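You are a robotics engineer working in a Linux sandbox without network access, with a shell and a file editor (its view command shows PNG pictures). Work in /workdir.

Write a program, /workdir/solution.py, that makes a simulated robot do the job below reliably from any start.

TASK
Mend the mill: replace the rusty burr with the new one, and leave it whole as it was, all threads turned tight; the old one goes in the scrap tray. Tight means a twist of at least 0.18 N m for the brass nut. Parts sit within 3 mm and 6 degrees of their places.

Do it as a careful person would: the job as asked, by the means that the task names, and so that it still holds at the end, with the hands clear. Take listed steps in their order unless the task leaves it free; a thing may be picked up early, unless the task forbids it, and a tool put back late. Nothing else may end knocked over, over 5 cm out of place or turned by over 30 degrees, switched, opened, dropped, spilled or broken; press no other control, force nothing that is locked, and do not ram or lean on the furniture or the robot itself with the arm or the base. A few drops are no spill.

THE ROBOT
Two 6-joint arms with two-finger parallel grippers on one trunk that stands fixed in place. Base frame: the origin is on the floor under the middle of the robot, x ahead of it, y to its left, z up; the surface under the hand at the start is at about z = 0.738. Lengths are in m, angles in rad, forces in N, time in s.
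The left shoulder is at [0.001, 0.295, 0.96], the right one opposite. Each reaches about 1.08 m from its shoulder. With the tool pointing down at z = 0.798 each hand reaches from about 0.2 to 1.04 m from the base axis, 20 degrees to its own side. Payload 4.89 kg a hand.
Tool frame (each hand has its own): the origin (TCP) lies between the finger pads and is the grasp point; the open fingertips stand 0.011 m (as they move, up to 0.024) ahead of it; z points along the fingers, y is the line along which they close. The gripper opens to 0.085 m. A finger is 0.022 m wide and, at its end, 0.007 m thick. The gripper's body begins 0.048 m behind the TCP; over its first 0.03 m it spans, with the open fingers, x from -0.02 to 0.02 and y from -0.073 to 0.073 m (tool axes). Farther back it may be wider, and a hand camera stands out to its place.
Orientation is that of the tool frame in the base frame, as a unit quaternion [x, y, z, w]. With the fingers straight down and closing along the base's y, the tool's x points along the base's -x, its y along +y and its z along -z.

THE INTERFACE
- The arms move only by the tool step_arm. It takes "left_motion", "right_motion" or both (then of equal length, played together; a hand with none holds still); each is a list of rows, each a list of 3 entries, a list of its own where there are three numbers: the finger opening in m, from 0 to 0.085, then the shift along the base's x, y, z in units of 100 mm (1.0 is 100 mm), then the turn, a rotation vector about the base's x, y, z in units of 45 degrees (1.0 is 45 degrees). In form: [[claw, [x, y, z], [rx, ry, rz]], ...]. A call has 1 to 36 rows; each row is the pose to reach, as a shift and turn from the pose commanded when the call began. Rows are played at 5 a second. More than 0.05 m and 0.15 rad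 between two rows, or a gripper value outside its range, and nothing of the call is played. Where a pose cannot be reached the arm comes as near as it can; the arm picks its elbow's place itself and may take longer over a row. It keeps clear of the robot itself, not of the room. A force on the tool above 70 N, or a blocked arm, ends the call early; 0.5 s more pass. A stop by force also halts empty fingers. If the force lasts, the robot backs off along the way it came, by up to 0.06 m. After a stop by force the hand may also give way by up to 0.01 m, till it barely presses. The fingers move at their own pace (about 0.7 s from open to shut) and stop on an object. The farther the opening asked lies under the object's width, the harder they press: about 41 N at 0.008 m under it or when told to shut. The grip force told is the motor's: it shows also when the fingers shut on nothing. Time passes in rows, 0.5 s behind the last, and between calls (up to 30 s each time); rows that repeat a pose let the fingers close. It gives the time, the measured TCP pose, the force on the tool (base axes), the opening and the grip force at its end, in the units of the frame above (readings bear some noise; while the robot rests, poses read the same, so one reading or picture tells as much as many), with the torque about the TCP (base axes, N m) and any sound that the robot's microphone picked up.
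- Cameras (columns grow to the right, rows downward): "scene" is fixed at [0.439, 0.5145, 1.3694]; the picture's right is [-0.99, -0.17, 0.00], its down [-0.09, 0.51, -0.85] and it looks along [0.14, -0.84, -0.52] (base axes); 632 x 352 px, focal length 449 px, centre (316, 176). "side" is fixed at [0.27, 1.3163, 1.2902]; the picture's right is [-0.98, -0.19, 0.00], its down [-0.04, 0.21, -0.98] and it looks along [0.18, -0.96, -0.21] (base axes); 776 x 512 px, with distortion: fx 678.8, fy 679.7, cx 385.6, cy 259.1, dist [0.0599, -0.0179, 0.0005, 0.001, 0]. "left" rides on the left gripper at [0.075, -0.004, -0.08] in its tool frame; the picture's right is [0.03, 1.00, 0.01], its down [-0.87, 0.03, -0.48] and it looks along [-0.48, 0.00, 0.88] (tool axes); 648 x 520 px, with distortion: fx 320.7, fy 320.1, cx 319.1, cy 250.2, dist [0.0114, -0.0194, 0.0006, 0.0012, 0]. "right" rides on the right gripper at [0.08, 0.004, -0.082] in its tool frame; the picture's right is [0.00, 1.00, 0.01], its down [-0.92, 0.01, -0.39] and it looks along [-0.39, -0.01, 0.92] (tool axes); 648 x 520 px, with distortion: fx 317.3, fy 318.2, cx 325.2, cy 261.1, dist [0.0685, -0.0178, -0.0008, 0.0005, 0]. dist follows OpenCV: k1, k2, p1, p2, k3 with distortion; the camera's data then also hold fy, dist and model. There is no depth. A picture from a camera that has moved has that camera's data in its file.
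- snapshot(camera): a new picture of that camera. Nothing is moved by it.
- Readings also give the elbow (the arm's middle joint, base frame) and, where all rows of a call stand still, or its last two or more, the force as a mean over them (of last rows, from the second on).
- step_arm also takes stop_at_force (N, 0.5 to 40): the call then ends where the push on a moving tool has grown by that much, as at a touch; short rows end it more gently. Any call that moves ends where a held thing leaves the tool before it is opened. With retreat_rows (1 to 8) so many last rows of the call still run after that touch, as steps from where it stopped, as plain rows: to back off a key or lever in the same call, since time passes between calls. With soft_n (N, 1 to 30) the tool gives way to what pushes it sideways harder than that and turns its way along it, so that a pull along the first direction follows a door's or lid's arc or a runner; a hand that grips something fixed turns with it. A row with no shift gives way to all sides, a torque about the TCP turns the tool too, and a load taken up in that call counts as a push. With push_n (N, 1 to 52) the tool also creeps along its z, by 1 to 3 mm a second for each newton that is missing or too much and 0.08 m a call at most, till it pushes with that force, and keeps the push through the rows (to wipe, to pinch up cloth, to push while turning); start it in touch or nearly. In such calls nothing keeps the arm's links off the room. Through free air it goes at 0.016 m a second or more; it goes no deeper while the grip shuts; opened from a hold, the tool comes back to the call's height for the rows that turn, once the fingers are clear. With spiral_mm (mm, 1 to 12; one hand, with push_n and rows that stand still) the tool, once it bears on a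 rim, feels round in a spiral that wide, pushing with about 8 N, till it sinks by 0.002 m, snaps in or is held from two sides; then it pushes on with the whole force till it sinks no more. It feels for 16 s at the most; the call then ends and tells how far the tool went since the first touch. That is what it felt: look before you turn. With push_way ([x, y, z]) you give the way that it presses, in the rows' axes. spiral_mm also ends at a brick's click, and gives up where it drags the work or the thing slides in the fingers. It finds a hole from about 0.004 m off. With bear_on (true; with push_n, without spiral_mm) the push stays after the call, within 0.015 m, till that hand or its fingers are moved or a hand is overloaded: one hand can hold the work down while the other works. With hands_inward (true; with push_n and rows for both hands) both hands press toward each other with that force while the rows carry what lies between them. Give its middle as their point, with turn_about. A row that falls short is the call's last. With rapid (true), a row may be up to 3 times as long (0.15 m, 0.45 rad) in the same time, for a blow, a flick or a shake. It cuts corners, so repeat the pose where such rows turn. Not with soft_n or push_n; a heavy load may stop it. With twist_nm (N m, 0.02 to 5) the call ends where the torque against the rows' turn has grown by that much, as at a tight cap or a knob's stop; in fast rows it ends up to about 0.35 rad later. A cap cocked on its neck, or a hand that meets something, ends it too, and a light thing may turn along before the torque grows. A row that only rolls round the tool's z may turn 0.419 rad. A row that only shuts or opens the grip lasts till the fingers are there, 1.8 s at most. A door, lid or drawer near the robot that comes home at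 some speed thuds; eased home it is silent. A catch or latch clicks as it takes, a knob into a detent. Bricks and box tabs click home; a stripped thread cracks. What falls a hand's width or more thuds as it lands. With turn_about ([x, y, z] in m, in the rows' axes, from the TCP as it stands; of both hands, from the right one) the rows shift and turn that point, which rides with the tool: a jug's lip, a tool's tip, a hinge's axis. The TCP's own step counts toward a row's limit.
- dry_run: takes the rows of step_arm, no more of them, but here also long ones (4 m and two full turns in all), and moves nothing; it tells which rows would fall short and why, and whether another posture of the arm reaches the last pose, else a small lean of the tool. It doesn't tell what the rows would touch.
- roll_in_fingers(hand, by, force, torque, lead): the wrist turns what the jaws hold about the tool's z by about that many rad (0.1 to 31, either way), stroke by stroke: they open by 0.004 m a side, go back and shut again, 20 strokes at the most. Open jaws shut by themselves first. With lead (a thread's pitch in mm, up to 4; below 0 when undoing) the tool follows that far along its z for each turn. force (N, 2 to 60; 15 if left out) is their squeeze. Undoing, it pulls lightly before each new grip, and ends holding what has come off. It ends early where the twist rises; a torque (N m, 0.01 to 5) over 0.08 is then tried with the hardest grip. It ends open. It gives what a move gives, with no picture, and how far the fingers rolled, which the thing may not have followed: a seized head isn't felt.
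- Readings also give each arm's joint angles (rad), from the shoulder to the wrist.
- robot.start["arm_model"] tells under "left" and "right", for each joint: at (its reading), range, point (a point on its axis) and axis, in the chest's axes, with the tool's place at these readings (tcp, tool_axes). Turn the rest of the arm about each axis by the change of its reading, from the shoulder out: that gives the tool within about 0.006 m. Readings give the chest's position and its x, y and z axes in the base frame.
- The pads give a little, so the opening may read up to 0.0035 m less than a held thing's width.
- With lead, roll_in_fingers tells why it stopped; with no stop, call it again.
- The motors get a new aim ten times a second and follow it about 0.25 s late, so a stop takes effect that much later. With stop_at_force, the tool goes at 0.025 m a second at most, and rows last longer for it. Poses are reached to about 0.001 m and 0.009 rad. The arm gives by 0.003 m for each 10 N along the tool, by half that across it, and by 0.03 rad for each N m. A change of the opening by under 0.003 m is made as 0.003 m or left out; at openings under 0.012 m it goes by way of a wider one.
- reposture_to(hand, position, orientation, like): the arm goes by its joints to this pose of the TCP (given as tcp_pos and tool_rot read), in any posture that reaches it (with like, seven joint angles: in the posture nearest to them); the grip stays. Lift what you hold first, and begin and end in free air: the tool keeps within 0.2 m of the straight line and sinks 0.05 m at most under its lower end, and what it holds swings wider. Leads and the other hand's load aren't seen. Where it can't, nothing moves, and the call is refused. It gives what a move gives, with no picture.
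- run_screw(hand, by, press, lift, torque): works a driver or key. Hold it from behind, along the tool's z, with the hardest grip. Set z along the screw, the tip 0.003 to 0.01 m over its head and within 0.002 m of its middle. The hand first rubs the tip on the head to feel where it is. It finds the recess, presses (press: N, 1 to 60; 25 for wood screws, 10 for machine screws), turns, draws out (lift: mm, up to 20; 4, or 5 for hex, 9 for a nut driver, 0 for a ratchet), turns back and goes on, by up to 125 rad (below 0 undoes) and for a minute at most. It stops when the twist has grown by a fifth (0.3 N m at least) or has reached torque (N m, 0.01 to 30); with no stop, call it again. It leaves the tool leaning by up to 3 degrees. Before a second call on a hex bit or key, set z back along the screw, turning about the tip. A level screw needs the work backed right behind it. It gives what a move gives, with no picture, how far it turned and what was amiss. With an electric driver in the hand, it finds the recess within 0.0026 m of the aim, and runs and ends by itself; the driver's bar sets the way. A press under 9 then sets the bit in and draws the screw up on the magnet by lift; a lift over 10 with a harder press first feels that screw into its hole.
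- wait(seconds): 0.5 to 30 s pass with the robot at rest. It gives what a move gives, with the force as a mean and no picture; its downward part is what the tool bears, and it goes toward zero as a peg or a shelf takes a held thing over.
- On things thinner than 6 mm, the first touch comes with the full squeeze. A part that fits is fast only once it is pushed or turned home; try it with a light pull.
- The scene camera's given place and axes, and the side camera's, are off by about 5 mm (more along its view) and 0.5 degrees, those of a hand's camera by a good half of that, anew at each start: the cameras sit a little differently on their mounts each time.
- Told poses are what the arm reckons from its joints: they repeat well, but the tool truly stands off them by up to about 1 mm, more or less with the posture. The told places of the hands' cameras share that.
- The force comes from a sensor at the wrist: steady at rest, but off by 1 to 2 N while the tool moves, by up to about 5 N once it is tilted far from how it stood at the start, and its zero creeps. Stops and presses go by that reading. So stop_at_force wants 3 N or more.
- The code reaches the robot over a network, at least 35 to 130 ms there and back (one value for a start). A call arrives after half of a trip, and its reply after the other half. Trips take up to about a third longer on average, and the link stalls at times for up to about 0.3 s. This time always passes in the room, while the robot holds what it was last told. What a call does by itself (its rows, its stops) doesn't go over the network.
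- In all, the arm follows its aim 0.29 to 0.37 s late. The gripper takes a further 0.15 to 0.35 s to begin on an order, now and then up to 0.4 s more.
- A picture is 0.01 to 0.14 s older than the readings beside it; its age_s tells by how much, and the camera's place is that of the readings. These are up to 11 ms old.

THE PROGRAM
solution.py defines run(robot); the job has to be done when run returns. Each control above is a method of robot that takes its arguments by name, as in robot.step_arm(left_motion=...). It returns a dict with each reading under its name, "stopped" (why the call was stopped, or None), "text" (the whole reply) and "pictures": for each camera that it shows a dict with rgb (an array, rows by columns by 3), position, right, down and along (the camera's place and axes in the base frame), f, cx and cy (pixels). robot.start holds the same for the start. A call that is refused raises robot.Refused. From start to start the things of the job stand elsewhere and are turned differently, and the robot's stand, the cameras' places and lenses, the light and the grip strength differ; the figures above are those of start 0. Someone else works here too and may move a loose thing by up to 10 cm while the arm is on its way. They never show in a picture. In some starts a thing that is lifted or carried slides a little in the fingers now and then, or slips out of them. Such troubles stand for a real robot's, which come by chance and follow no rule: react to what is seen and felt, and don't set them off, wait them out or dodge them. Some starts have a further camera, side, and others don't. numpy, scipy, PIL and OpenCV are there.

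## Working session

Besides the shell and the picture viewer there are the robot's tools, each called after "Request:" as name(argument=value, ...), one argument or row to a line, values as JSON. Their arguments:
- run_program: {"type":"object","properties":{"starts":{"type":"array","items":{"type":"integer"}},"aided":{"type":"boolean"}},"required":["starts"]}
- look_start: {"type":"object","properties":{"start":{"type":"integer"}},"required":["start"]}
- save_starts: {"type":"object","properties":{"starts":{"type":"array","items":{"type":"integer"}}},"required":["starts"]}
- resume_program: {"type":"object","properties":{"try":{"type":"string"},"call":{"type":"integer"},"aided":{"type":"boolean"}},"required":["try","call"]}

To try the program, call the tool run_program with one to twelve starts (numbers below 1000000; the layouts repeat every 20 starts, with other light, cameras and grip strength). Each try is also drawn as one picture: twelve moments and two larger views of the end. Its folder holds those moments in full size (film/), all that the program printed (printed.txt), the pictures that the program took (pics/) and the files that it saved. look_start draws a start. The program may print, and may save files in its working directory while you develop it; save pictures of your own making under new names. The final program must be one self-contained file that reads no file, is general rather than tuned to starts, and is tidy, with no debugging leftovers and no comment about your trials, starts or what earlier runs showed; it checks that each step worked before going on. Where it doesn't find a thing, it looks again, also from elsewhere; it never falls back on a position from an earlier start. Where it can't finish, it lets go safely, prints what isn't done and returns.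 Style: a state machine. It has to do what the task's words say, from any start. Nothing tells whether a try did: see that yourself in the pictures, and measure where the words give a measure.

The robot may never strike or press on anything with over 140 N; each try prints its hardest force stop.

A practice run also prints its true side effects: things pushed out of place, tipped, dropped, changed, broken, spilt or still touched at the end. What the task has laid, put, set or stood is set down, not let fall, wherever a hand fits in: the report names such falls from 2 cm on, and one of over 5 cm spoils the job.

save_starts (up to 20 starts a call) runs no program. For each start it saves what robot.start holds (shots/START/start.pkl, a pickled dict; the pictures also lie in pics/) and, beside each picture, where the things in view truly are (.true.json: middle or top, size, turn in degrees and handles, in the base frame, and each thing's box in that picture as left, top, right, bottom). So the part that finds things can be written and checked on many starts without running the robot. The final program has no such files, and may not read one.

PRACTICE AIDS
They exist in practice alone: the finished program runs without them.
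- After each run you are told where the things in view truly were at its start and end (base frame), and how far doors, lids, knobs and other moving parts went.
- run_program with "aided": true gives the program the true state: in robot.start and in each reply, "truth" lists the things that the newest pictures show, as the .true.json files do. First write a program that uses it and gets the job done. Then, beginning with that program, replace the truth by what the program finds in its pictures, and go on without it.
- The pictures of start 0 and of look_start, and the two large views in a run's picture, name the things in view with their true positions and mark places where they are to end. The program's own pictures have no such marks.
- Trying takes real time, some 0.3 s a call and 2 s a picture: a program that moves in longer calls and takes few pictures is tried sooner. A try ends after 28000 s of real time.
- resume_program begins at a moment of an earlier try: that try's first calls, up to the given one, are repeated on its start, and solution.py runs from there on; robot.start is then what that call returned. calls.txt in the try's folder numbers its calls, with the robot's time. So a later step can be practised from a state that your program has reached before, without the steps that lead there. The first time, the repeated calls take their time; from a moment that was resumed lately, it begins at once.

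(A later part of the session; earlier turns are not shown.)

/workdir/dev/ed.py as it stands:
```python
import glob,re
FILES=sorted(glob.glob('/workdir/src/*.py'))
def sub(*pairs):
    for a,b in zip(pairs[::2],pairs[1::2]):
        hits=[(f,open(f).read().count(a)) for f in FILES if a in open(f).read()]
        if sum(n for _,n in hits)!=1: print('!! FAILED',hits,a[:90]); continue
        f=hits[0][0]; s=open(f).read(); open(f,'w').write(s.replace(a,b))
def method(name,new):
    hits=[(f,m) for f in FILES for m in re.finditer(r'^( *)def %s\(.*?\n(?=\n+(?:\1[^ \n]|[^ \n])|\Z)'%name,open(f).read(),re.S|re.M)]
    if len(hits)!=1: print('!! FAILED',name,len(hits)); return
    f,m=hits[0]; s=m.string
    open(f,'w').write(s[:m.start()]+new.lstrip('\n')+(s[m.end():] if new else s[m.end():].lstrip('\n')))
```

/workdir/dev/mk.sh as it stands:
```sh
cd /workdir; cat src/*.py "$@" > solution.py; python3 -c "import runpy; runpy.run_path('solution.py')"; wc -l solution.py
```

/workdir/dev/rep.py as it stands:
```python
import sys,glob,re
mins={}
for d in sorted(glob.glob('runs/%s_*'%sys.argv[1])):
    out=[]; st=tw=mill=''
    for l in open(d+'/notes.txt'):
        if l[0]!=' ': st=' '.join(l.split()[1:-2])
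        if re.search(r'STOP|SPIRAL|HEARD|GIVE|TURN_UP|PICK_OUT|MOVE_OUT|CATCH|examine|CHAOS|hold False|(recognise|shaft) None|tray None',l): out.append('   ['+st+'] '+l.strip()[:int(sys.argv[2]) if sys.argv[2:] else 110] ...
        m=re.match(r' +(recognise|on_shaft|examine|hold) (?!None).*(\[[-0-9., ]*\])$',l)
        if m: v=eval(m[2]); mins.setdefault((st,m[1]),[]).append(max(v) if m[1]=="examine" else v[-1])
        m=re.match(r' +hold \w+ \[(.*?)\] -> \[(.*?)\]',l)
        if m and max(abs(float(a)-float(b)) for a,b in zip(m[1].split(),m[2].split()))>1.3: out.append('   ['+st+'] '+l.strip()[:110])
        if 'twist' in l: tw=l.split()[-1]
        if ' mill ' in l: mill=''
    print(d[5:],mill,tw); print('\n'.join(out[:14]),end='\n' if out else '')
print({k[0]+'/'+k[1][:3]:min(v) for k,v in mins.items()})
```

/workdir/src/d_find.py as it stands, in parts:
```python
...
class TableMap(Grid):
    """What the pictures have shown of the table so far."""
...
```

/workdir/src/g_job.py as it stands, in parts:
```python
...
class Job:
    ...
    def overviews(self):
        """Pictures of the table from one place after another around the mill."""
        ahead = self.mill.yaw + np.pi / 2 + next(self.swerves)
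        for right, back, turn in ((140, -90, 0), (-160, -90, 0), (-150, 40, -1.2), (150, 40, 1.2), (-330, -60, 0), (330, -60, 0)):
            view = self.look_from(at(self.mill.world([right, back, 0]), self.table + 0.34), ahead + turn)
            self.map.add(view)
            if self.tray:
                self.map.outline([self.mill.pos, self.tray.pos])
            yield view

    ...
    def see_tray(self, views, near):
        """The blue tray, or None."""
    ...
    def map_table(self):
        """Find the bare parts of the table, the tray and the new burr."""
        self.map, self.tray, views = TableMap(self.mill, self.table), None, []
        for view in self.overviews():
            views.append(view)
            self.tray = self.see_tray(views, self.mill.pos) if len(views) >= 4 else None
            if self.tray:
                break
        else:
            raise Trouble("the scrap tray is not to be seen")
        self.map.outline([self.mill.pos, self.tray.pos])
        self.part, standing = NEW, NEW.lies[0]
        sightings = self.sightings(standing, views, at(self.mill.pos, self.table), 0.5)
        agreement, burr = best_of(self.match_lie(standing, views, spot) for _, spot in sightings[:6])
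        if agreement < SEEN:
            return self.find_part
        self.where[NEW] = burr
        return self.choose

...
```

View /workdir/v/u1.png

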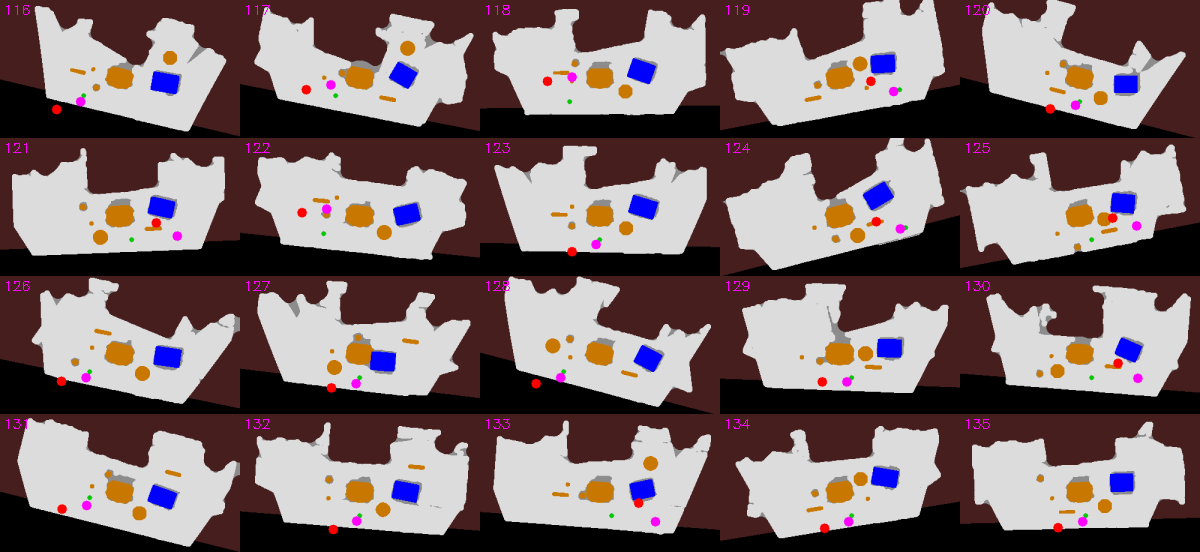

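```bash
cd /workdir/dev && python3 - <<'E'
from ed import *
sub('''        self.map, self.tray, views = TableMap(self.mill, self.table), None, []
        for view in self.overviews():
            views.append(view)
            self.tray = self.see_tray(views, self.mill.pos) if len(views) >= 4 else None
            if self.tray:
                break
        else:
''','''        self.map = TableMap(self.mill, self.table)
        views = list(self.overviews())
        self.tray = self.see_tray(views, self.mill.pos)
        if not self.tray:
''','((140, -90, 0), (-160, -90, 0), (-150, 40, -1.2), (150, 40, 1.2), (-330, -60, 0), (330, -60, 0))','((140, -90, 0), (-160, -90, 0), (-330, -60, 0), (-150, 40, -1.2), (150, 40, 1.2), (330, -60, 0))')
E
cd ..; sh dev/mk.sh dev/trace.py
```

```text
1512 solution.py
```

Request:
run_program(
  starts=[125,126,128,132,136,137,138,139],
)

```text
start 125: the program ran to its end; ended at 693 s after 343 calls; force stops 0; side effects: none; picture: runs/025_start125/film.png
truly, at the start (base frame, m): new burr middle [0.447, 0.151, 0.753], turned 135.0 degrees; hopper middle [0.657, 0.136, 0.842], turned -79.0 degrees; iron crank middle [0.665, 0.094, 0.894], turned -79.0 degrees; brass nut middle [0.657, 0.136, 0.897], turned -79.0 degrees; rusty burr middle [0.657, 0.136, 0.827], turned -79.0 degrees; scrap tray top [0.737, -0.15, 0.739], turned -95.0 degrees; scrap tray middle [0.737, -0.15, 0.749], turned -95.0 degrees
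truly, at the end (base frame, m): new burr middle [0.657, 0.136, 0.827], turned 41.0 degrees; hopper middle [0.658, 0.136, 0.842], turned -80.0 degrees; iron crank middle [0.665, 0.094, 0.894], turned -79.0 degrees; brass nut middle [0.657, 0.136, 0.897], turned 24.0 degrees; rusty burr middle [0.74, -0.15, 0.757], turned -104.0 degrees; scrap tray top [0.737, -0.15, 0.739], turned -95.0 degrees
park, brass nut: it slipped out of the fingers
pick, new burr: it is no longer where it was
The mill is mended and the rusty burr is in the scrap tray.

start 126: the program ran to its end; ended at 629 s after 292 calls; force stops 0; side effects: none; picture: runs/025_start126/film.png
truly, at the start (base frame, m): new burr middle [0.573, 0.068, 0.759], turned 95.0 degrees; hopper middle [0.63, -0.228, 0.851], turned -102.0 degrees; iron crank middle [0.621, -0.271, 0.905], turned -102.0 degrees; brass nut middle [0.63, -0.228, 0.908], turned -102.0 degrees; rusty burr middle [0.63, -0.228, 0.836], turned -102.0 degrees; scrap tray top [0.606, -0.544, 0.745], turned -98.0 degrees; scrap tray middle [0.606, -0.544, 0.755], turned -98.0 degrees
truly, at the end (base frame, m): new burr middle [0.63, -0.228, 0.836], turned 78.0 degrees; hopper middle [0.63, -0.227, 0.851], turned -102.0 degrees; iron crank middle [0.621, -0.271, 0.905], turned -102.0 degrees; brass nut middle [0.63, -0.228, 0.908], turned -30.0 degrees; rusty burr middle [0.608, -0.545, 0.763], turned -131.0 degrees; scrap tray top [0.606, -0.544, 0.745], turned -98.0 degrees; scrap tray middle [0.606, -0.544, 0.755], turned -98.0 degrees
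pick, rusty burr: it slipped out of the fingers
The mill is mended and the rusty burr is in the scrap tray.

start 128: the program ran to its end; ended at 1340 s after 590 calls; force stops 0; side effects: none; picture: runs/025_start128/film.png
truly, at the start (base frame, m): new burr middle [0.703, -0.023, 0.764], turned 33.0 degrees; hopper middle [0.607, -0.224, 0.854], turned -105.0 degrees; iron crank middle [0.596, -0.266, 0.906], turned -105.0 degrees; brass nut middle [0.607, -0.224, 0.91], turned -15.0 degrees; rusty burr middle [0.607, -0.224, 0.839], turned -105.0 degrees; scrap tray top [0.573, -0.543, 0.749], turned -117.0 degrees; scrap tray middle [0.573, -0.543, 0.759], turned -117.0 degrees; leaflet middle [0.842, -0.422, 0.872], turned -106.0 degrees
truly, at the end (base frame, m): new burr middle [0.607, -0.224, 0.839], turned 76.0 degrees; hopper middle [0.607, -0.224, 0.854], turned -105.0 degrees; iron crank middle [0.596, -0.266, 0.906], turned -105.0 degrees; brass nut middle [0.607, -0.224, 0.91], turned -100.0 degrees; rusty burr middle [0.574, -0.544, 0.768], turned -134.0 degrees; scrap tray top [0.573, -0.543, 0.749], turned -117.0 degrees; scrap tray middle [0.573, -0.543, 0.759], turned -117.0 degrees
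pick, hopper: it slipped out of the fingers
fit, hopper: it slipped out of the fingers
fit, crank: it slipped out of the fingers
The mill is mended and the rusty burr is in the scrap tray.

start 132: the program ran to its end; ended at 692 s after 314 calls; force stops 0; side effects: none; picture: runs/025_start132/film.png
truly, at the start (base frame, m): new burr middle [0.618, 0.198, 0.762], turned 9.0 degrees; hopper middle [0.538, -0.007, 0.851], turned -95.0 degrees; iron crank middle [0.534, -0.051, 0.901], turned -95.0 degrees; brass nut middle [0.538, -0.007, 0.909], turned 154.0 degrees; rusty burr middle [0.538, -0.007, 0.836], turned -95.0 degrees; scrap tray top [0.539, -0.31, 0.747], turned -102.0 degrees; scrap tray middle [0.539, -0.31, 0.757], turned -102.0 degrees
truly, at the end (base frame, m): new burr middle [0.538, -0.007, 0.836], turned 24.0 degrees; hopper middle [0.538, -0.007, 0.851], turned -95.0 degrees; iron crank middle [0.534, -0.05, 0.903], turned -94.0 degrees; brass nut middle [0.538, -0.007, 0.907], turned 40.0 degrees; rusty burr middle [0.54, -0.311, 0.765], turned -123.0 degrees; scrap tray top [0.539, -0.31, 0.747], turned -102.0 degrees; scrap tray middle [0.539, -0.31, 0.757], turned -102.0 degrees
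fit, new burr: it sticks on the shaft
The mill is mended and the rusty burr is in the scrap tray.

start 136: the program ran to its end; ended at 2340 s after 866 calls; force stops 0; side effects: none; picture: runs/025_start136/film.png
truly, at the start (base frame, m): new burr middle [0.501, -0.05, 0.76], turned 7.0 degrees; hopper middle [0.569, -0.207, 0.848], turned -103.0 degrees; iron crank middle [0.559, -0.248, 0.898], turned -103.0 degrees; brass nut middle [0.569, -0.207, 0.902], turned -103.0 degrees; rusty burr middle [0.569, -0.207, 0.833], turned -103.0 degrees; scrap tray top [0.532, -0.507, 0.747], turned -100.0 degrees; scrap tray middle [0.532, -0.507, 0.758], turned -100.0 degrees
truly, at the end (base frame, m): new burr middle [0.569, -0.207, 0.833], turned 16.0 degrees; hopper middle [0.638, 0.118, 0.778], turned -83.0 degrees; iron crank middle [0.535, -0.367, 0.751], turned 85.0 degrees; brass nut middle [0.621, -0.031, 0.751], turned -79.0 degrees; rusty burr middle [0.531, -0.526, 0.765], turned -124.0 degrees; scrap tray top [0.525, -0.553, 0.747], turned -92.0 degrees; scrap tray middle [0.525, -0.553, 0.758], turned -92.0 degrees
fit, crank: it slipped out of the fingers
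fit, crank: it slipped out of the fingers
park, hopper: it slipped out of the fingers
Not finished: the hopper is not on the mill; the crank is not on the mill; the brass nut is not on the mill; the nut has not been tightened.

start 137: the program ran to its end; ended at 654 s after 305 calls; force stops 0; side effects: none; picture: runs/025_start137/film.png
truly, at the start (base frame, m): new burr middle [0.577, 0.004, 0.748], turned -136.0 degrees; hopper middle [0.546, -0.114, 0.839], turned -101.0 degrees; iron crank middle [0.538, -0.157, 0.892], turned -101.0 degrees; brass nut middle [0.546, -0.114, 0.895], turned -101.0 degrees; rusty burr middle [0.546, -0.114, 0.824], turned -101.0 degrees; scrap tray top [0.562, -0.403, 0.734], turned -121.0 degrees; scrap tray middle [0.562, -0.403, 0.744], turned -121.0 degrees; leaflet middle [0.768, -0.06, 0.873], turned -111.0 degrees
truly, at the end (base frame, m): new burr middle [0.547, -0.114, 0.824], turned -41.0 degrees; hopper middle [0.546, -0.114, 0.839], turned -101.0 degrees; iron crank middle [0.538, -0.157, 0.892], turned -101.0 degrees; brass nut middle [0.546, -0.114, 0.895], turned 18.0 degrees; rusty burr middle [0.564, -0.404, 0.752], turned -134.0 degrees; scrap tray top [0.562, -0.403, 0.734], turned -121.0 degrees; scrap tray middle [0.562, -0.403, 0.744], turned -121.0 degrees
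The mill is mended and the rusty burr is in the scrap tray.

start 138: the program ran to its end; ended at 640 s after 300 calls; force stops 0; side effects: none; picture: runs/025_start138/film.png
truly, at the start (base frame, m): new burr middle [0.626, 0.077, 0.752], turned -96.0 degrees; hopper middle [0.532, -0.089, 0.84], turned -89.0 degrees; iron crank middle [0.533, -0.133, 0.889], turned -89.0 degrees; brass nut middle [0.532, -0.09, 0.895], turned -22.0 degrees; rusty burr middle [0.532, -0.09, 0.825], turned -89.0 degrees; scrap tray top [0.576, -0.364, 0.738], turned -108.0 degrees
truly, at the end (base frame, m): new burr middle [0.533, -0.089, 0.825], turned -150.0 degrees; hopper middle [0.532, -0.089, 0.84], turned -90.0 degrees; iron crank middle [0.533, -0.132, 0.891], turned -89.0 degrees; brass nut middle [0.532, -0.09, 0.894], turned -75.0 degrees; rusty burr middle [0.578, -0.366, 0.756], turned -114.0 degrees; scrap tray top [0.576, -0.364, 0.738], turned -108.0 degrees; scrap tray middle [0.576, -0.364, 0.748], turned -108.0 degrees
The mill is mended and the rusty burr is in the scrap tray.

start 139: the program ran to its end; ended at 647 s after 311 calls; force stops 0; side effects: none; picture: runs/025_start139/film.png
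truly, at the start (base frame, m): new burr middle [0.605, 0.199, 0.762], turned -152.0 degrees; hopper middle [0.657, 0.052, 0.851], turned -79.0 degrees; iron crank middle [0.665, 0.009, 0.903], turned -79.0 degrees; brass nut middle [0.657, 0.052, 0.907], turned -79.0 degrees; rusty burr middle [0.657, 0.052, 0.836], turned -79.0 degrees; scrap tray top [0.747, -0.233, 0.747], turned -87.0 degrees; scrap tray middle [0.747, -0.233, 0.757], turned -87.0 degrees
truly, at the end (base frame, m): new burr middle [0.657, 0.052, 0.836], turned 162.0 degrees; hopper middle [0.657, 0.052, 0.851], turned -79.0 degrees; iron crank middle [0.665, 0.009, 0.903], turned -79.0 degrees; brass nut middle [0.657, 0.052, 0.907], turned 14.0 degrees; rusty burr middle [0.749, -0.233, 0.766], turned -102.0 degrees; scrap tray top [0.748, -0.233, 0.747], turned -87.0 degrees
fit, new burr: it slipped out of the fingers
The mill is mended and the rusty burr is in the scrap tray.
```

```bash
cd /workdir && python3 dev/rep.py 025 2>&1 | tail -30; wc -l src/*; ls
```

```text
   [FIT new burr] SPIRAL [ 0.5374 -0.007   0.8899]
   [FIT new burr] SPIRAL [ 0.5381 -0.0068  0.8899]
   [FIT new burr] STOP 423.4 [ 0.5382 -0.0063  0.8899] stopped in row 3 (right hand): it sank and bears again, or is held from t
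   [FIT new burr] SPIRAL [ 0.5382 -0.0063  0.8899]
   [FIT new burr] STOP 434.1 [ 0.5384 -0.0065  0.89  ] stopped in row 3 (right hand): it sank and bears again, or is held from t
   [FIT new burr] SPIRAL [ 0.5384 -0.0065  0.89  ]
025_start136  0.11
   [FIT crank] STOP 439.4 [0.6203 0.1137 0.8921] stopped in row 6 (right hand): the held thing left the tool; the commanded p
   [FIND_PART crank] examine [0.6281 0.1401 0.7424] yaw -105.3 tilt 0.0 [0.61, 0.1, 0.19, 0.63]
   [FIT crank] HEARD thud 496.2
   [FIT crank] STOP 496.2 [ 0.5685 -0.2063  0.9602] stopped in row 17 (right hand): the held thing left the tool; the command
   [FIND_PART crank] on_shaft None [0.17]
   [FIND_PART crank] examine [ 0.5332 -0.4083  0.7522] yaw 161.7 tilt 80.0 [0.23, 0.17, 0.24, 0.25]
   [FIND_PART crank] examine [ 0.6113 -0.1656  0.8248] yaw -102.1 tilt 80.0 [0.11, 0.05, 0.12, 0.13]
   [FIND_PART crank] examine [ 0.5007 -0.1552  0.8248] yaw -6.9 tilt 80.0 [0.08, 0.07, 0.1, 0.1]
   [FIND_PART crank] examine [ 0.6344 -0.2682  0.8248] yaw 167.5 tilt 80.0 [0.15, 0.11, 0.16, 0.14]
   [FIND_PART crank] examine [ 0.6865 -0.3652  0.7507] yaw -125.8 tilt 90.4 [0.09, 0.12, 0.09, 0.17]
   [FIND_PART crank] examine [ 0.6026 -0.26    0.8248] yaw -5.2 tilt 80.0 [0.08, 0.13, 0.1, 0.08]
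   [FIND_PART crank] examine [ 0.4833 -0.5974  0.7424] yaw 48.1 tilt 0.0 [0.06, 0.07]
   [FIND_PART crank] examine [ 0.6506 -0.373   0.7522] yaw 41.3 tilt 80.0 [0.1, 0.09, 0.12, 0.11]
   [FIND_PART crank] examine [ 0.5291 -0.1377  0.815 ] yaw -103.2 tilt 0.0 [0.13, 0.09, 0.1, 0.12]
025_start137  0.37
   [FIT hopper] STOP 427.7 [ 0.5468 -0.1128  0.8941] stopped in row 3 (right hand): it sank and bears again, or is held from t
   [FIT hopper] SPIRAL [ 0.5468 -0.1128  0.8941]
025_start138  0.43
025_start139  0.34
   [FIT new burr] HEARD thud 325.6
   [FIT new burr] STOP 325.6 [0.6054 0.1987 0.9852] stopped in row 8 (right hand): the held thing left the tool; the commanded p
   [FIND_PART new burr] examine [0.5042 0.1323 0.7424] yaw 21.2 tilt 0.0 [0.49, 0.18, 0.16, 0.51]
{'FIND_PART brass nut/exa': 0.64, 'PARK crank/rec': 0.59, 'PARK hopper/rec': 0.61, 'SCRAP rusty burr/rec': 0.6, 'PICK new burr/rec': 0.41, 'FIND_PART new burr/exa': 0.34, 'FIT new burr/hol': 0.23, 'CHECK_FIT new burr/on_': 0.41, 'PICK hopper/rec': 0.53, 'FIT hopper/hol': 0.01, 'CHECK_FIT hopper/on_': 0.56, 'PICK crank/rec': 0.56, 'FIT crank/hol': 0.0, 'CHECK_FIT crank/on_': 0.49, 'PICK brass nut/rec': 0.62, 'FIT brass nut/hol': 0.27, 'CHECK_FIT brass nut/on_': 0.69, 'INSPECT brass nut/on_': 0.51, 'PARK brass nut/rec': 0.66, 'FIND_PART rusty burr/on_': 0.44, 'FIND_PART hopper/on_': 0.64, 'FIND_PART hopper/exa': 0.41, 'FIND_PART crank/exa': 0.07, 'FIND_PART new burr/on_': 0.46}
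  167 src/a_geometry.py
   35 src/b_models.py
  170 src/c_view.py
  119 src/d_find.py
   43 src/e_parts.py
  155 src/f_hand.py
  774 src/g_job.py
 1463 total
dev
pics
runs
shots
solution.py
src
start0
v
```

```bash
cd /workdir && cat src/g_job.py
```

```text
# ---------------------------------------------------------------- the job

ROUGH_TABLE = 0.738
BOX_HEIGHT, BOX_HALF, SHAFT_TIP, MILL_TOP, NUT_HEIGHT, TRAY_FLOOR = 74, 62, 88, 104, 17, 4  # mm
LEAD = 1.25 * MM * Hand.SWING / np.pi  # how far one stroke of the wrist drives the nut
TIGHT, TIGHT_ENOUGH = 0.33, 0.24       # N m
SEEN, SURE = 0.3, 0.38                 # agreement of a part's edges with the pictures: the least, and beyond doubt
TRIES = 14                             # visits of one state for one part
TOPPLED = 0.5                          # tilt from which a part no longer stands
LEAN_IN, LEAN_OUT = -0.26, 1.0         # the hand's pitch as it takes a toppled part, and as it stands it up

Grip = namedtuple("Grip", "tcp yaw pitch width skew", defaults=[0])
Fit = namedtuple("Fit", "agreement body")


def best_of(fits):
    return max(fits, key=lambda fit: fit.agreement, default=Fit(0, None))


class Job:
    """The state machine. Each state is a method that returns the next one."""

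    def __init__(self, robot):
        self.robot = robot
        self.right, self.left = Hand(robot, "right"), Hand(robot, "left")
        self.hand = self.right
        self.mill = self.tray = self.map = None
        self.stack = list(WORN)  # the parts on the shaft, from the bottom up
        self.due_off = RUSTY     # the part down to which the mill is to be taken apart
        self.where = {}          # each part's pose as last seen
        self.part = None         # the part being dealt with
        self.hold = None         # its pose in the tool frame
        self.drift = None        # when it was last seen moving, and its velocity
        self.missed = []         # the grips that have failed since the last one that held
        self.scrapped = self.tight = False
        self.vain_searches = 0
        self.swerves = itertools.cycle((0, 0.6, -0.6))  # so that a second search is not like the first

    def run(self):
        state, visits = self.find_mill, Counter()
        while state:
            visits[state, self.part] += state != self.choose
            if visits[state, self.part] > TRIES:
                state = self.give_up
            try:
                state = state()
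            except (Trouble, self.robot.Refused) as trouble:
                print(f"{state.__name__}, {self.part.name if self.part else 'mill'}: {trouble}")
                state = self.recover

    # ------------------------------------------------------------ what is where

    @property
    def table(self):
        return self.level(-BOX_HEIGHT)

    def level(self, height):
        return self.mill.pos[2] + height * self.mill.unit

    def cruise(self, part=None):
        """The height at which the fingers, and a part in them, pass over the mill."""
        return self.level(MILL_TOP + 14 + (part.grip if part else 0)) + TIP

    def seat(self, part):
        return replace(self.mill, shape=part.shape, pos=at(self.mill.pos, self.level(part.seat)))

    def surroundings(self):
        """The mill, the tray and all parts but the one being dealt with."""
        parts = [body for part, body in self.where.items() if part is not self.part]
        return [self.mill, replace(self.mill, shape=FITTINGS), self.tray] + parts

    def on_mill(self, points):
        return abs(self.mill.local(points)[..., :2]).max(-1) < BOX_HALF

    def is_next(self, part):
        """Whether the part belongs right on top of those on the shaft."""
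        return (MENDED if self.scrapped else WORN)[len(self.stack):][:1] == [part]

    def loose_parts(self):
        """The parts that are yet to be put in their places, in that order."""
        return [RUSTY] * (not self.scrapped) + MENDED[len(self.stack):]

    def clearance(self, tcp, yaw, pitch, opening):
        """How close the hand comes to the things around it on its way to a pose; below zero where it would hit them."""
        things = np.concatenate([body.hull for body in self.surroundings()] + [self.map.clutter])
        things = (things - tcp) @ attitude(yaw, pitch).as_matrix() / MM
        boxes = np.array(finger_boxes(opening) + PALM_CAMERA_WRIST)
        gap = min(np.maximum(at(low, -np.inf) - things, things - high).max(1).min() for low, high in boxes) * MM
        return min(gap, self.forearm_room(tcp, yaw, pitch))

    def forearm_room(self, tcp, yaw=0.0, pitch=0.0):
        """How far the forearm keeps from walls and other foreign things, and from the mill."""
        end = self.hand.forearm_end(tcp - attitude(yaw, pitch).apply(Hand.TOOL_LENGTH * UP))
        to_mill = np.maximum(apart(end, self.mill.pos) - 0.09, end[..., 2] - self.level(MILL_TOP) + 0.04)
        return np.minimum(self.map.read(self.map.to_foreign, end), to_mill) - 0.07

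    def held(self):
        hand = self.hand
        return replace(self.hold, pos=hand.pos + hand.rot.apply(self.hold.pos), rot=hand.rot * self.hold.rot)

    def note_hold(self, body):
        back = self.hand.rot.inv()
        self.hold = replace(body, pos=back.apply(body.pos - self.hand.pos), rot=back * body.rot)

    def tool_for(self, pos, yaw, pitch=0.0):
        """Where the TCP must be for the held part's foot to be at pos."""
        return pos - attitude(yaw, pitch).apply(self.hold.pos)

    def fitting_yaw(self, turn, point):
        """The tool's yaw that turns a part as on the mill, if it is gripped at the given turn."""
        period = 2 * np.pi if self.part is BOWL else self.part.period
        return self.hand.wound(self.mill.yaw + turn, point, period)

    # ------------------------------------------------------------ getting about and looking

    def hang(self):
        """How far the fingers, or what they hold, reach down from the TCP."""
        return max(self.hand.pos[2] - self.held().bottom, TIP) if self.hand.holding else TIP

    def travel(self, point, yaw, pitch=0.0, claw=None):
        """Rise clear of whatever stands along the way, go over to the point, and come down to it."""
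        hand, z, step = self.hand, point[2], 0.025 if self.hand.holding else 0.04
        if self.tray:
            way = np.linspace(hand.aim, point, 30)[:, None]
            for things, radius in ((self.map.clutter, 0.09), *((body.hull[::4], 0.14) for body in self.surroundings())):
                z = max(z, things[apart(things, way).min(0) < radius, 2].max(initial=0) + 0.01 + self.hang())
        hand.rise(z)
        if z > point[2] + 3 * MM:
            hand.move(backed(point, yaw, pitch, z), yaw, pitch, claw, step)
        hand.fly(point, yaw, pitch, claw, step)

    def go_home(self):
        self.travel(self.hand.home, 0)

    def look_from(self, point, yaw):
        hand = self.hand
        point = hand.within_reach(point)
        self.travel(point, hand.wound(yaw, point), claw=None if hand.holding else 0.085)
        return hand.look()

    def overviews(self):
        """Pictures of the table from one place after another around the mill."""
        ahead = self.mill.yaw + np.pi / 2 + next(self.swerves)
        for right, back, turn in ((140, -90, 0), (-160, -90, 0), (-330, -60, 0), (-150, 40, -1.2), (150, 40, 1.2), (330, -60, 0)):
            view = self.look_from(at(self.mill.world([right, back, 0]), self.table + 0.34), ahead + turn)
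            self.map.add(view)
            if self.tray:
                self.map.outline([self.mill.pos, self.tray.pos])
            yield view

    def recognise(self, view, body, radius, turns=(0,)):
        """The part near the pose at which it is expected, or None."""
        others = self.surroundings()
        body = search([view], [body.moved(turn=turn * UP) for turn in turns], sideways(radius), others)
        body = refine([view], body, others=others)
        return body if score([view], body, others) > SEEN else None

    def on_shaft(self, view, part, others):
        """The part as it sits on the shaft, at whatever height and turn, or None. A loose crank sags."""
        seat, rots = self.seat(part), part.lies[0].rots
        sags = (0, 0.04, 0.08) if part is HANDLE else (0,)
        heights = np.arange(-1, SHAFT_TIP - part.seat + 2, 0.5)[:, None] * seat.unit * UP
        guesses = [replace(seat, rot=seat.rot * rot * Rot.from_rotvec([0, sag, 0])) for rot in rots for sag in sags]
        body = search([view], guesses, heights, others)
        sagging = [np.r_[0, 0, 0, body.rot.apply([0, 1, 0])]] * (part is HANDLE)
        body = refine([view], body, np.array([*np.eye(6)[[2, 5]], *sagging]), others)
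        return body if score([view], refine([view], body, SLIDE, others, (1.0,)), others) > SEEN else None

    def sightings(self, lie, views, centre, half):
        """Where the pictures show the patch of a part that lies this way at the height of centre."""
        unit, tipped = self.mill.unit, lie.rots[0]
        z = centre[2] + unit * (tipped.apply(lie.mark)[2] - tipped.apply(self.part.shape.hull)[:, 2].min())
        others, found = self.surroundings(), []
        known, off_top = np.concatenate([body.hull for body in others]), self.map.room(~self.map.top)
        for clarity, spot in spots(views, lie.tone, z, lie.radius * unit, centre, half):
            borne = self.map.read(off_top, spot) < 0.015 and self.on_mill(spot) == (centre[2] > self.table + 0.03)
            if borne and np.linalg.norm(known - spot, axis=1).min() > 7 * MM and any(view.shows(spot, others) for view in views):
                found.append((clarity, spot))
        return found

    def likely_places(self, views):
        """From each picture in turn, the two clearest new places on the table or the mill where the part may lie."""
        named = []
        for view in views:
            seen = [(clarity, at(spot, z)) for z, half in ((self.table, 0.6), (self.level(0), 0.15))
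                    for clarity, spot in self.sightings(self.part.lies[1], [view], at(self.mill.pos, z), half)]
            places = [place for clarity, place in sorted(seen, key=lambda sighting: -sighting[0])
                      if clarity > 0.12 and self.hands_for(place) and all(apart(place, other) > 0.03 for other in named)]
            named += places[:2]
            yield from places[:2]

    def match_lie(self, lie, views, spot):
        """The pose that lies this way with its patch at the spot and fits the pictures best, with its agreement."""
        others, unit = self.surroundings(), self.mill.unit
        views = sorted((view for view in views if view.shows(spot, others)), key=lambda view: np.linalg.norm(view.eye - spot))[:3]
        guesses = [Body(self.part.shape, spot - unit * rot.apply(lie.mark), rot, unit) for rot in lie.rots]
        body = search(views, guesses, sideways((5 + lie.radius / 4) * MM, MM), others)
        body = refine(views, body, others=others)
        if body.on_side and self.part not in (HANDLE, CAP):
            rolled = [body.moved(turn=roll * body.axis) for roll in np.arange(0, self.part.period, 0.08)]
            body = refine(views, search(views, rolled, sideways(0), others), others=others, reaches=(1.5, 1.0))
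        return Fit(score(views, body, others), body)

    def match_part(self, views, place):
        """The best fit of the part, lying in any way or propped up, to what the pictures show near a place."""
        fit = best_of(self.match_lie(lie, views, spot) for lie in self.part.lies for _, spot in self.sightings(lie, views, place, 0.1)[:1])
        if not fit.body:
            return fit
        propped = refine(views, fit.body, ANY_WAY, self.surroundings())
        agreement = score(views, propped, self.surroundings())
        return Fit(max(agreement, fit.agreement), propped if agreement > 1.25 * fit.agreement else fit.body)

    def examine(self, place):
        """Look closely from three sides at what lies at a place, and fit the part to it. A fallen nut may still be moving."""
        self.use_hand_for(place)
        hand, views = self.hand, []
        point = place + (TIP + 0.035 + 2 * self.part.lies[1].radius * MM) * UP
        while point[2] < self.table + 0.32 and min(self.clearance(point, yaw, 0, 0.085) for yaw in ANY_TURN) < 0.015:
            point += 0.02 * (UP + heading(bearing(self.mill.pos - point)) * (self.forearm_room(point) < 0.015))
        self.travel(point, hand.middle_yaw(point) - 2.1, claw=0.085)
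        for turn in (-2.1, 0, 2.1):
            hand.fly(point, hand.middle_yaw(point) + turn)
            views.append(hand.look())
        fit, self.drift = self.match_part(views, place), None
        if self.part is CAP and fit.agreement < 1.2 * SURE:
            singles = [(view.time, self.match_part([view], place)) for view in views]
            track = [(time, single) for time, single in singles if single.agreement > 1.2 * SURE and single.body.on_side]
            if track:
                (then, first), (now, last) = track[0], track[-1]
                if apart(last.body.pos, first.body.pos) > 4 * MM and last.body.axis @ first.body.axis > 0.9:
                    fit, self.drift = last, (now, at(last.body.pos - first.body.pos, 0) / (now - then))
        return fit

    def see_tray(self, views, near):
        """The blue tray, or None."""
        grid = Grid(near, 0.55, 3 * MM)
        layers, covered = np.array([grid.paint(view, blue, self.table + 0.02) for view in views]).swapaxes(0, 1)
        patches, _ = ndimage.label((layers * covered).sum(0) > 0.5 * np.maximum(covered.sum(0), 1))
        on_table = self.map.room(~self.map.bare) < 0.1
        for patch in np.argsort(-np.bincount(patches.ravel())[1:])[:3] + 1:
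            centre, size, turn = cv2.minAreaRect(grid.points[patches == patch][:, :2].astype(np.float32))
            if 0.08 < min(size) and max(size) < 0.22 and self.map.read(on_table, at(centre, 0)):
                return Body(tray_walls(*size), at(centre, self.table + TRAY_FLOOR * MM), spin(np.radians(turn)))
        return None

    def follow_tray(self):
        """Go over the tray, wherever it is by now."""
        for _ in range(5):
            last = self.tray.pos
            view = self.look_from(at(last, self.cruise(RUSTY)), self.hand.middle_yaw(last))
            tray = self.see_tray([view], last) or self.see_tray(list(self.overviews()), self.mill.pos)
            self.tray = tray or self.tray
            if tray and apart(tray.pos, last) < 0.015:
                return
        raise Trouble("the scrap tray is not to be seen")

    # ------------------------------------------------------------ states: getting to know the table

    def find_mill(self):
        """Look for the brass hopper, and take its crank's direction as the mill's."""
        self.left.fly(self.left.home, 0, 0)
        views = [View(picture) for picture in self.robot.start["pictures"].values()]
        for y in (-0.1, 0.15, -0.35):
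            views.append(self.look_from(np.array([0.5, y, ROUGH_TABLE + 0.39]), 0))
            for _, spot in spots(views, brass, ROUGH_TABLE + 0.12, 0.045, (0.6, 0), 0.5)[:3]:
                view = self.look_from(at(spot - (0.02, 0, 0), ROUGH_TABLE + 0.36), 0)
                bowl = Body(HOPPER, at(spot, ROUGH_TABLE + BOX_HEIGHT * MM), spin(0))
< truncated lines 270-480 >
...rip
                self.travel(backed(tcp, yaw, pitch, self.cruise()), yaw, pitch, claw=width + 0.024)
                if hand.feel(backed(tcp, yaw, pitch, tcp[2] + 0.03), force=10, step=0.005):
                    break
                hand.wait_until(seen_at + lead - 3)
                hand.feel(tcp, force=10, step=0.005)
                hand.grip(width, 9 * MM)
                self.note_hold(body)
                return self.turn_up
        raise Trouble("it is moving where the fingers cannot follow")

    def draw_off(self):
        """Lift the held part until it is clear of the shaft."""
        hand = self.hand
        if hand.feel(hand.aim + (self.level(SHAFT_TIP + 6) - self.held().pos[2]) * UP, force=20, step=0.004):
            raise Trouble("it sticks on the shaft")
        self.stack = [part for part in self.stack if part is not self.part]

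    def unscrew(self):
        """Undo the nut stroke by stroke until a light pull lifts it."""
        self.use(self.right)
        hand, width = self.hand, CAP.neck * self.mill.unit
        middle, seated = hand.middle_yaw(self.mill.pos), self.grip_point(self.seat(CAP))
        self.tight = False
        self.straddle(Grip(self.grip_point(self.where[CAP]), middle - hand.SWING, 0, width), 0.012)
        rise = self.where[CAP].pos[2] - self.level(CAP.seat)
        for _ in range(12):
            hand.grip(width)
            rise = min(rise + LEAD, 9 * MM)
            hand.move(seated + rise * UP)
            hand.move(yaw=middle + hand.SWING, turn=0.3)
            self.note_hold(self.seat(CAP).moved(rise * UP))
            if rise > 6.5 * MM and not hand.move(hand.aim + 0.01 * UP, step=MM, stop_at_force=6):
                self.stack.remove(CAP)
                return self.park
            hand.release(0.01)
            hand.move(seated + rise * UP)
            hand.move(yaw=middle - hand.SWING, turn=0.38)
        raise Trouble("it does not come off")

    # ------------------------------------------------------------ states: putting away

    def free_room(self):
        """Each cell's distance from the nearest thing or edge; zero where the hands do not get."""
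        free = self.map.bare.copy()
        for body in self.surroundings():
            free &= ~self.map.under(body.hull)
        above = self.map.points + (self.cruise(self.part) + 0.06) * UP
        return self.map.room(free) * self.right.reaches(above) * self.hand.reaches(above) * (self.forearm_room(above) > 0.03)

    def safety(self):
        """For each cell, a measure of its distance from foreign things and from the table's edge."""
        return np.minimum(self.map.to_foreign, 0.14) + 0.4 * np.minimum(self.map.to_edge, 0.22)

    def free_place(self):
        """A safe place near the mill with bare table around it, for the foot of the held part."""
        cells, room, lying = self.map.points, self.free_room(), self.seat(self.part)
        clear = np.minimum(room, 0.05 + np.min([self.map.read(room, cells + end) for end in lying.hull[::25] - lying.pos], 0))
        merit = 2 * np.minimum(clear, 0.095) + self.safety() - apart(cells, self.mill.pos) / 6
        return at(cells.reshape(-1, 3)[merit.argmax()], self.table)

    def turning_place(self, roll, pitch):
        """A safe place, and a yaw with the wrist at about this roll, at which the hand has room to lean."""
        def merit(option):
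            place, yaw = option
            gaps = [self.clearance(place + 0.03 * UP, *angles, 0.06) for angles in ((yaw, pitch), (yaw - roll, LEAN_IN))]
            detour = 0.08 * apart(place, hand.pos) + 0.004 * abs(yaw - hand.middle_yaw(place) - roll)
            return 3 * min(*gaps, 0.035) + self.map.read(comfort, place) - detour

        hand, cells, room = self.hand, self.map.points, self.free_room()
        comfort = np.minimum(room, 0.1) + self.safety()
        good = (room > min(0.06, 0.5 * room.max())) & (apart(cells, hand.base) > 0.4) & (apart(cells, self.mill.pos) < 0.5)
        options = [(place, yaw) for place in cells[::10, ::10][good[::10, ::10]] + self.table * UP
                   for yaw in hand.eased(hand.middle_yaw(place) + roll + np.array([0, -0.7, 0.7, -1.4, 1.4]), place)
                   if hand.reaches(place + 0.27 * pitch * heading(yaw))]
        if not options:
            raise Trouble("there is no room to put it down")
        return max(options, key=merit)

    def set_down(self, place):
        """Lower the held part until it stands at the place, let go, and see that it stays."""
        hand = self.hand
        tcp = self.tool_for(place, hand.yaw)
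        hand.fly(tcp + 0.04 * UP, step=0.025)
        early = hand.feel(tcp + 0.012 * UP, force=8, step=0.005)
        if early or not hand.feel(tcp - 0.01 * UP):
            return False
        body = self.held()
        self.where[self.part] = replace(body, pos=at(body.pos, place[2]), rot=spin(body.yaw))
        hand.release()
        hand.fly(tcp + 0.05 * UP, step=0.02)
        body = self.recognise(hand.look(), self.where[self.part], 0.005, np.linspace(-0.2, 0.2, 5))
        if not body:
            raise Trouble("it is not standing where it was set down")
        self.where[self.part] = body
        return True

    def lay_down(self, roll, pitch):
        """Put the held part on a free place with the hand at this pitch, and let it settle as it will."""
        hand = self.hand
        place, yaw = self.turning_place(roll, pitch)
        self.travel(at(place, self.table + 0.05 + self.hang()), yaw, hand.pitch)
        hand.fly(pitch=pitch, turn=0.08)
        hand.feel(at(hand.aim, self.table + 0.01), step=0.003)
        hand.release(0.024)
        hand.move(hand.aim + 0.08 * UP, step=0.01)
        hand.fly(at(place, self.cruise()), pitch=0)
        return self.find_part

    def turn_up(self):
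        """Tip a toppled part toward standing."""
        return self.lay_down(0, min(LEAN_IN + self.held().tilt, LEAN_OUT))

    def move_out(self):
        """Put a badly held part down so that a proper grip on it is easy."""
        return self.lay_down(wrap(self.hand.yaw - self.proper_grips(self.held())[0].yaw), self.hand.pitch)

    def park(self):
        hand, place = self.hand, self.free_place()
        yaw = hand.eased(self.fitting_yaw(hand.yaw - self.held().yaw, place), place)
        self.travel(at(place, self.cruise(self.part)), yaw)
        if self.set_down(place):
            return self.choose
        self.map.bare &= apart(self.map.points, place) > 0.03
        return self.park

    def scrap(self):
        """Set the rusty burr down in the middle of the tray."""
        self.follow_tray()
        self.travel(at(self.tray.pos, self.cruise(RUSTY)), self.hand.yaw)
        return self.check_scrap if self.set_down(self.tray.pos) else self.scrap

    def check_scrap(self):
        self.follow_tray()
        self.scrapped = apart(self.tray.pos, self.where[RUSTY].pos) < 0.04
        return self.choose

    # ------------------------------------------------------------ states: building up

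    def check_hold(self):
        """Measure how the part sits in the fingers by now; false if it hangs askew or upside down."""
        view, expected = self.hand.look(), self.held()
        guesses = [expected.moved(-slid * MM * UP, turn * UP) for slid in (0, 3, 6) for turn in (-0.1, 0, 0.1)]
        loose = refine([view], search([view], guesses, sideways(3 * MM)), ANY_WAY)
        upright = replace(loose, rot=spin(loose.yaw))
        top = self.part.shape.hull[:, 2].max() * UP
        body = refine([view], upright.moved(loose.world(top) - upright.world(top)), UPRIGHT)
        if body.pos[2] > expected.pos[2] - 1.5 * MM:
            body = refine([view], search([view], [replace(body, pos=expected.pos)], sideways(3 * MM)))
        self.note_hold(body)
        flipped = replace(body, pos=body.world(top), rot=body.rot * DOWN)
        return score([view], body) > max(SEEN, score([view], flipped)) and loose.tilt < 0.07

    def fit(self):
        """Thread the held part onto the shaft, feeling for the bore and the pins where it catches."""
        hand, part, seat = self.hand, self.part, self.seat(self.part)

        def aim():
            if part is CAP:
                yaw = hand.middle_yaw(seat.pos) + hand.SWING
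            else:
                yaw = self.fitting_yaw(hand.yaw - self.held().yaw, seat.pos)
            return self.tool_for(seat.pos, yaw), yaw

        over_tip = (SHAFT_TIP - part.seat) * seat.unit * UP
        tcp, yaw = aim()
        self.travel(at(tcp, self.cruise(part)), yaw)
        hand.fly(tcp + over_tip + 0.014 * UP, step=0.01)
        if not self.check_hold():
            return self.move_out
        tcp, yaw = aim()
        hand.fly(tcp + over_tip + 0.004 * UP, yaw, step=0.005)
        home = 10.5 * MM if part is CAP else 4 * MM
        for attempt, nudge in enumerate(np.radians([0, 1.5, -1.5, 4, -4, 8, -8])):
            if attempt:
                hand.move(at(tcp, hand.pos[2] + 2 * MM), yaw + nudge)
            hand.feel(tcp - 2 * MM * UP, force=8)
            if hand.pos[2] > tcp[2] + home:
                hand.spiral()
                hand.feel(at(hand.pos, tcp[2] - 2 * MM), force=8)
            if hand.pos[2] < tcp[2] + home:
                self.where[part] = seat.moved(max(hand.pos[2] - tcp[2], 0) * UP)
                hand.release(0.012)
                return self.check_fit
        self.draw_off()
        return self.park

    def check_fit(self):
        hand, part = self.hand, self.part
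        hand.fly(at(hand.aim, max(self.grip_point(self.seat(part))[2] + 0.03, self.level(SHAFT_TIP))), step=0.02)
        body = self.on_shaft(hand.look(), part, self.surroundings())
        if not body:
            raise Trouble("it is not to be seen on the shaft")
        return self.note_fitted(body)

    def note_fitted(self, body):
        """Count the part as on the shaft; if it is not down in its place, it has to come off again."""
        part = self.part
        self.where[part] = body
        self.stack.append(part)
        gap, turned = body.pos[2] - self.level(part.seat), wrap(body.yaw - self.mill.yaw, part.period)
        if part is not CAP and (gap > 3 * MM or part is not NEW and abs(turned) > 0.1):
            self.due_off = self.due_off or part
        return self.choose

    def screw(self):
        """Run the nut down stroke by stroke, and then turn it on in small steps until it is tight."""
        hand, width = self.hand, CAP.neck * self.mill.unit
        middle, seated = hand.middle_yaw(self.mill.pos), self.grip_point(self.seat(CAP))
        self.straddle(Grip(self.grip_point(self.where[CAP]), middle + hand.SWING, 0, width), 0.012)
        rise = self.where[CAP].pos[2] - self.level(CAP.seat)
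        for _ in range(14):
            idle = hand.twist
            hand.grip(width)
            rise = max(rise - LEAD, 0)
            hand.move(seated + rise * UP)
            if hand.move(yaw=middle - hand.SWING, turn=0.3 if rise > 2.5 * MM else 0.12, twist_nm=0.12):
                twists = [0, 0]
                while len(twists) < 20 and twists[-1] < TIGHT and hand.yaw > middle - hand.SWING - 0.3:
                    hand.move(yaw=hand.yaw - 0.035)
                    twists.append(hand.twist - idle)
                self.tight = min(twists[-2:]) > TIGHT_ENOUGH or twists[-1] >= TIGHT
            hand.release(0.01)
            if self.tight:
                return self.choose
            hand.move(yaw=middle + hand.SWING, turn=0.38)
        raise Trouble("it does not get tight")

    def inspect(self):
        """See that everything sits as it should, and take the hands away."""
        view = self.look_from(self.mill.world([0, 0, 155]), self.mill.yaw + np.pi / 2)
        for part in MENDED[1:]:
            body = self.on_shaft(view, part, [self.seat(other) for other in MENDED if other is not part])
            if not body or body.pos[2] > self.level(part.seat + 2) or abs(wrap(body.yaw - self.mill.yaw, part.period)) > 0.1:
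                print(f"The {part.name} does not sit right and is taken off again.")
                self.due_off = part
                return self.choose
        self.go_home()
        print("The mill is mended and the rusty burr is in the scrap tray.")
        return None

    # ------------------------------------------------------------ states: when something goes wrong

    def let_go(self):
        """Lower what the hand holds until it bears, open the fingers and rise clear."""
        hand = self.hand
        if hand.holding:
            hand.feel(at(hand.aim, self.table + TIP), force=8, step=0.004)
        hand.holding = False
        hand.move(claw=min(max(hand.claw, hand.width + 0.008), 0.085), hold=2)
        hand.move(yaw=hand.eased(hand.yaw, hand.aim, hand.RANGE))
        hand.rise(self.cruise() if self.mill else 0)

    def recover(self):
        self.let_go()
        return self.find_part if self.part else self.map_table if self.where else self.find_mill

    def find_part(self):
        """Look for the part on the shaft, and then on the table and the mill from more and more places."""
        part, last, yaw = self.part, self.hand.pos, self.mill.yaw + np.pi / 2
        self.stack = [other for other in self.stack if other is not part]
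        self.where.pop(part, None)
        if self.is_next(part) and self.on_mill(last):
            body = self.on_shaft(self.look_from(self.mill.world([0, 0, 155]), yaw), part, self.surroundings())
            if body:
                return self.note_fitted(body)
        found = Fit(SEEN, None)
        for place in self.likely_places(itertools.chain([self.look_from(at(last, self.table + 0.3), yaw)], self.overviews())):
            found = best_of([found, self.examine(place)])
            if found.agreement > SURE:
                break
        if found.body:
            turn = (found.body.yaw - self.mill.yaw) * (found.body.tilt < TOPPLED)
            self.where[part] = replace(found.body, rot=found.body.rot * spin(wrap(turn, part.period) - turn))
            return self.catch if self.drift else self.choose
        if part is not NEW and BOWL in self.stack:
            self.due_off = self.due_off or BOWL  # it may have fallen into the hopper
            return self.choose
        self.vain_searches += 1
        return self.find_part if self.vain_searches < 4 else self.give_up

    def give_up(self):
        try:
            self.let_go()
            self.go_home()
        except (Trouble, self.robot.Refused) as trouble:
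            print(f"The hand could not be taken away: {trouble}")
        undone = [f"the {part.name} is not on the mill" for part in MENDED if part not in self.stack]
        undone += ["the rusty burr is not in the scrap tray"] * (not self.scrapped)
        undone += ["the nut has not been tightened"] * (not self.tight)
        print("Not finished: " + "; ".join(undone or ["the mill did not pass the last look"]) + ".")


def run(robot):
    Job(robot).run()
```

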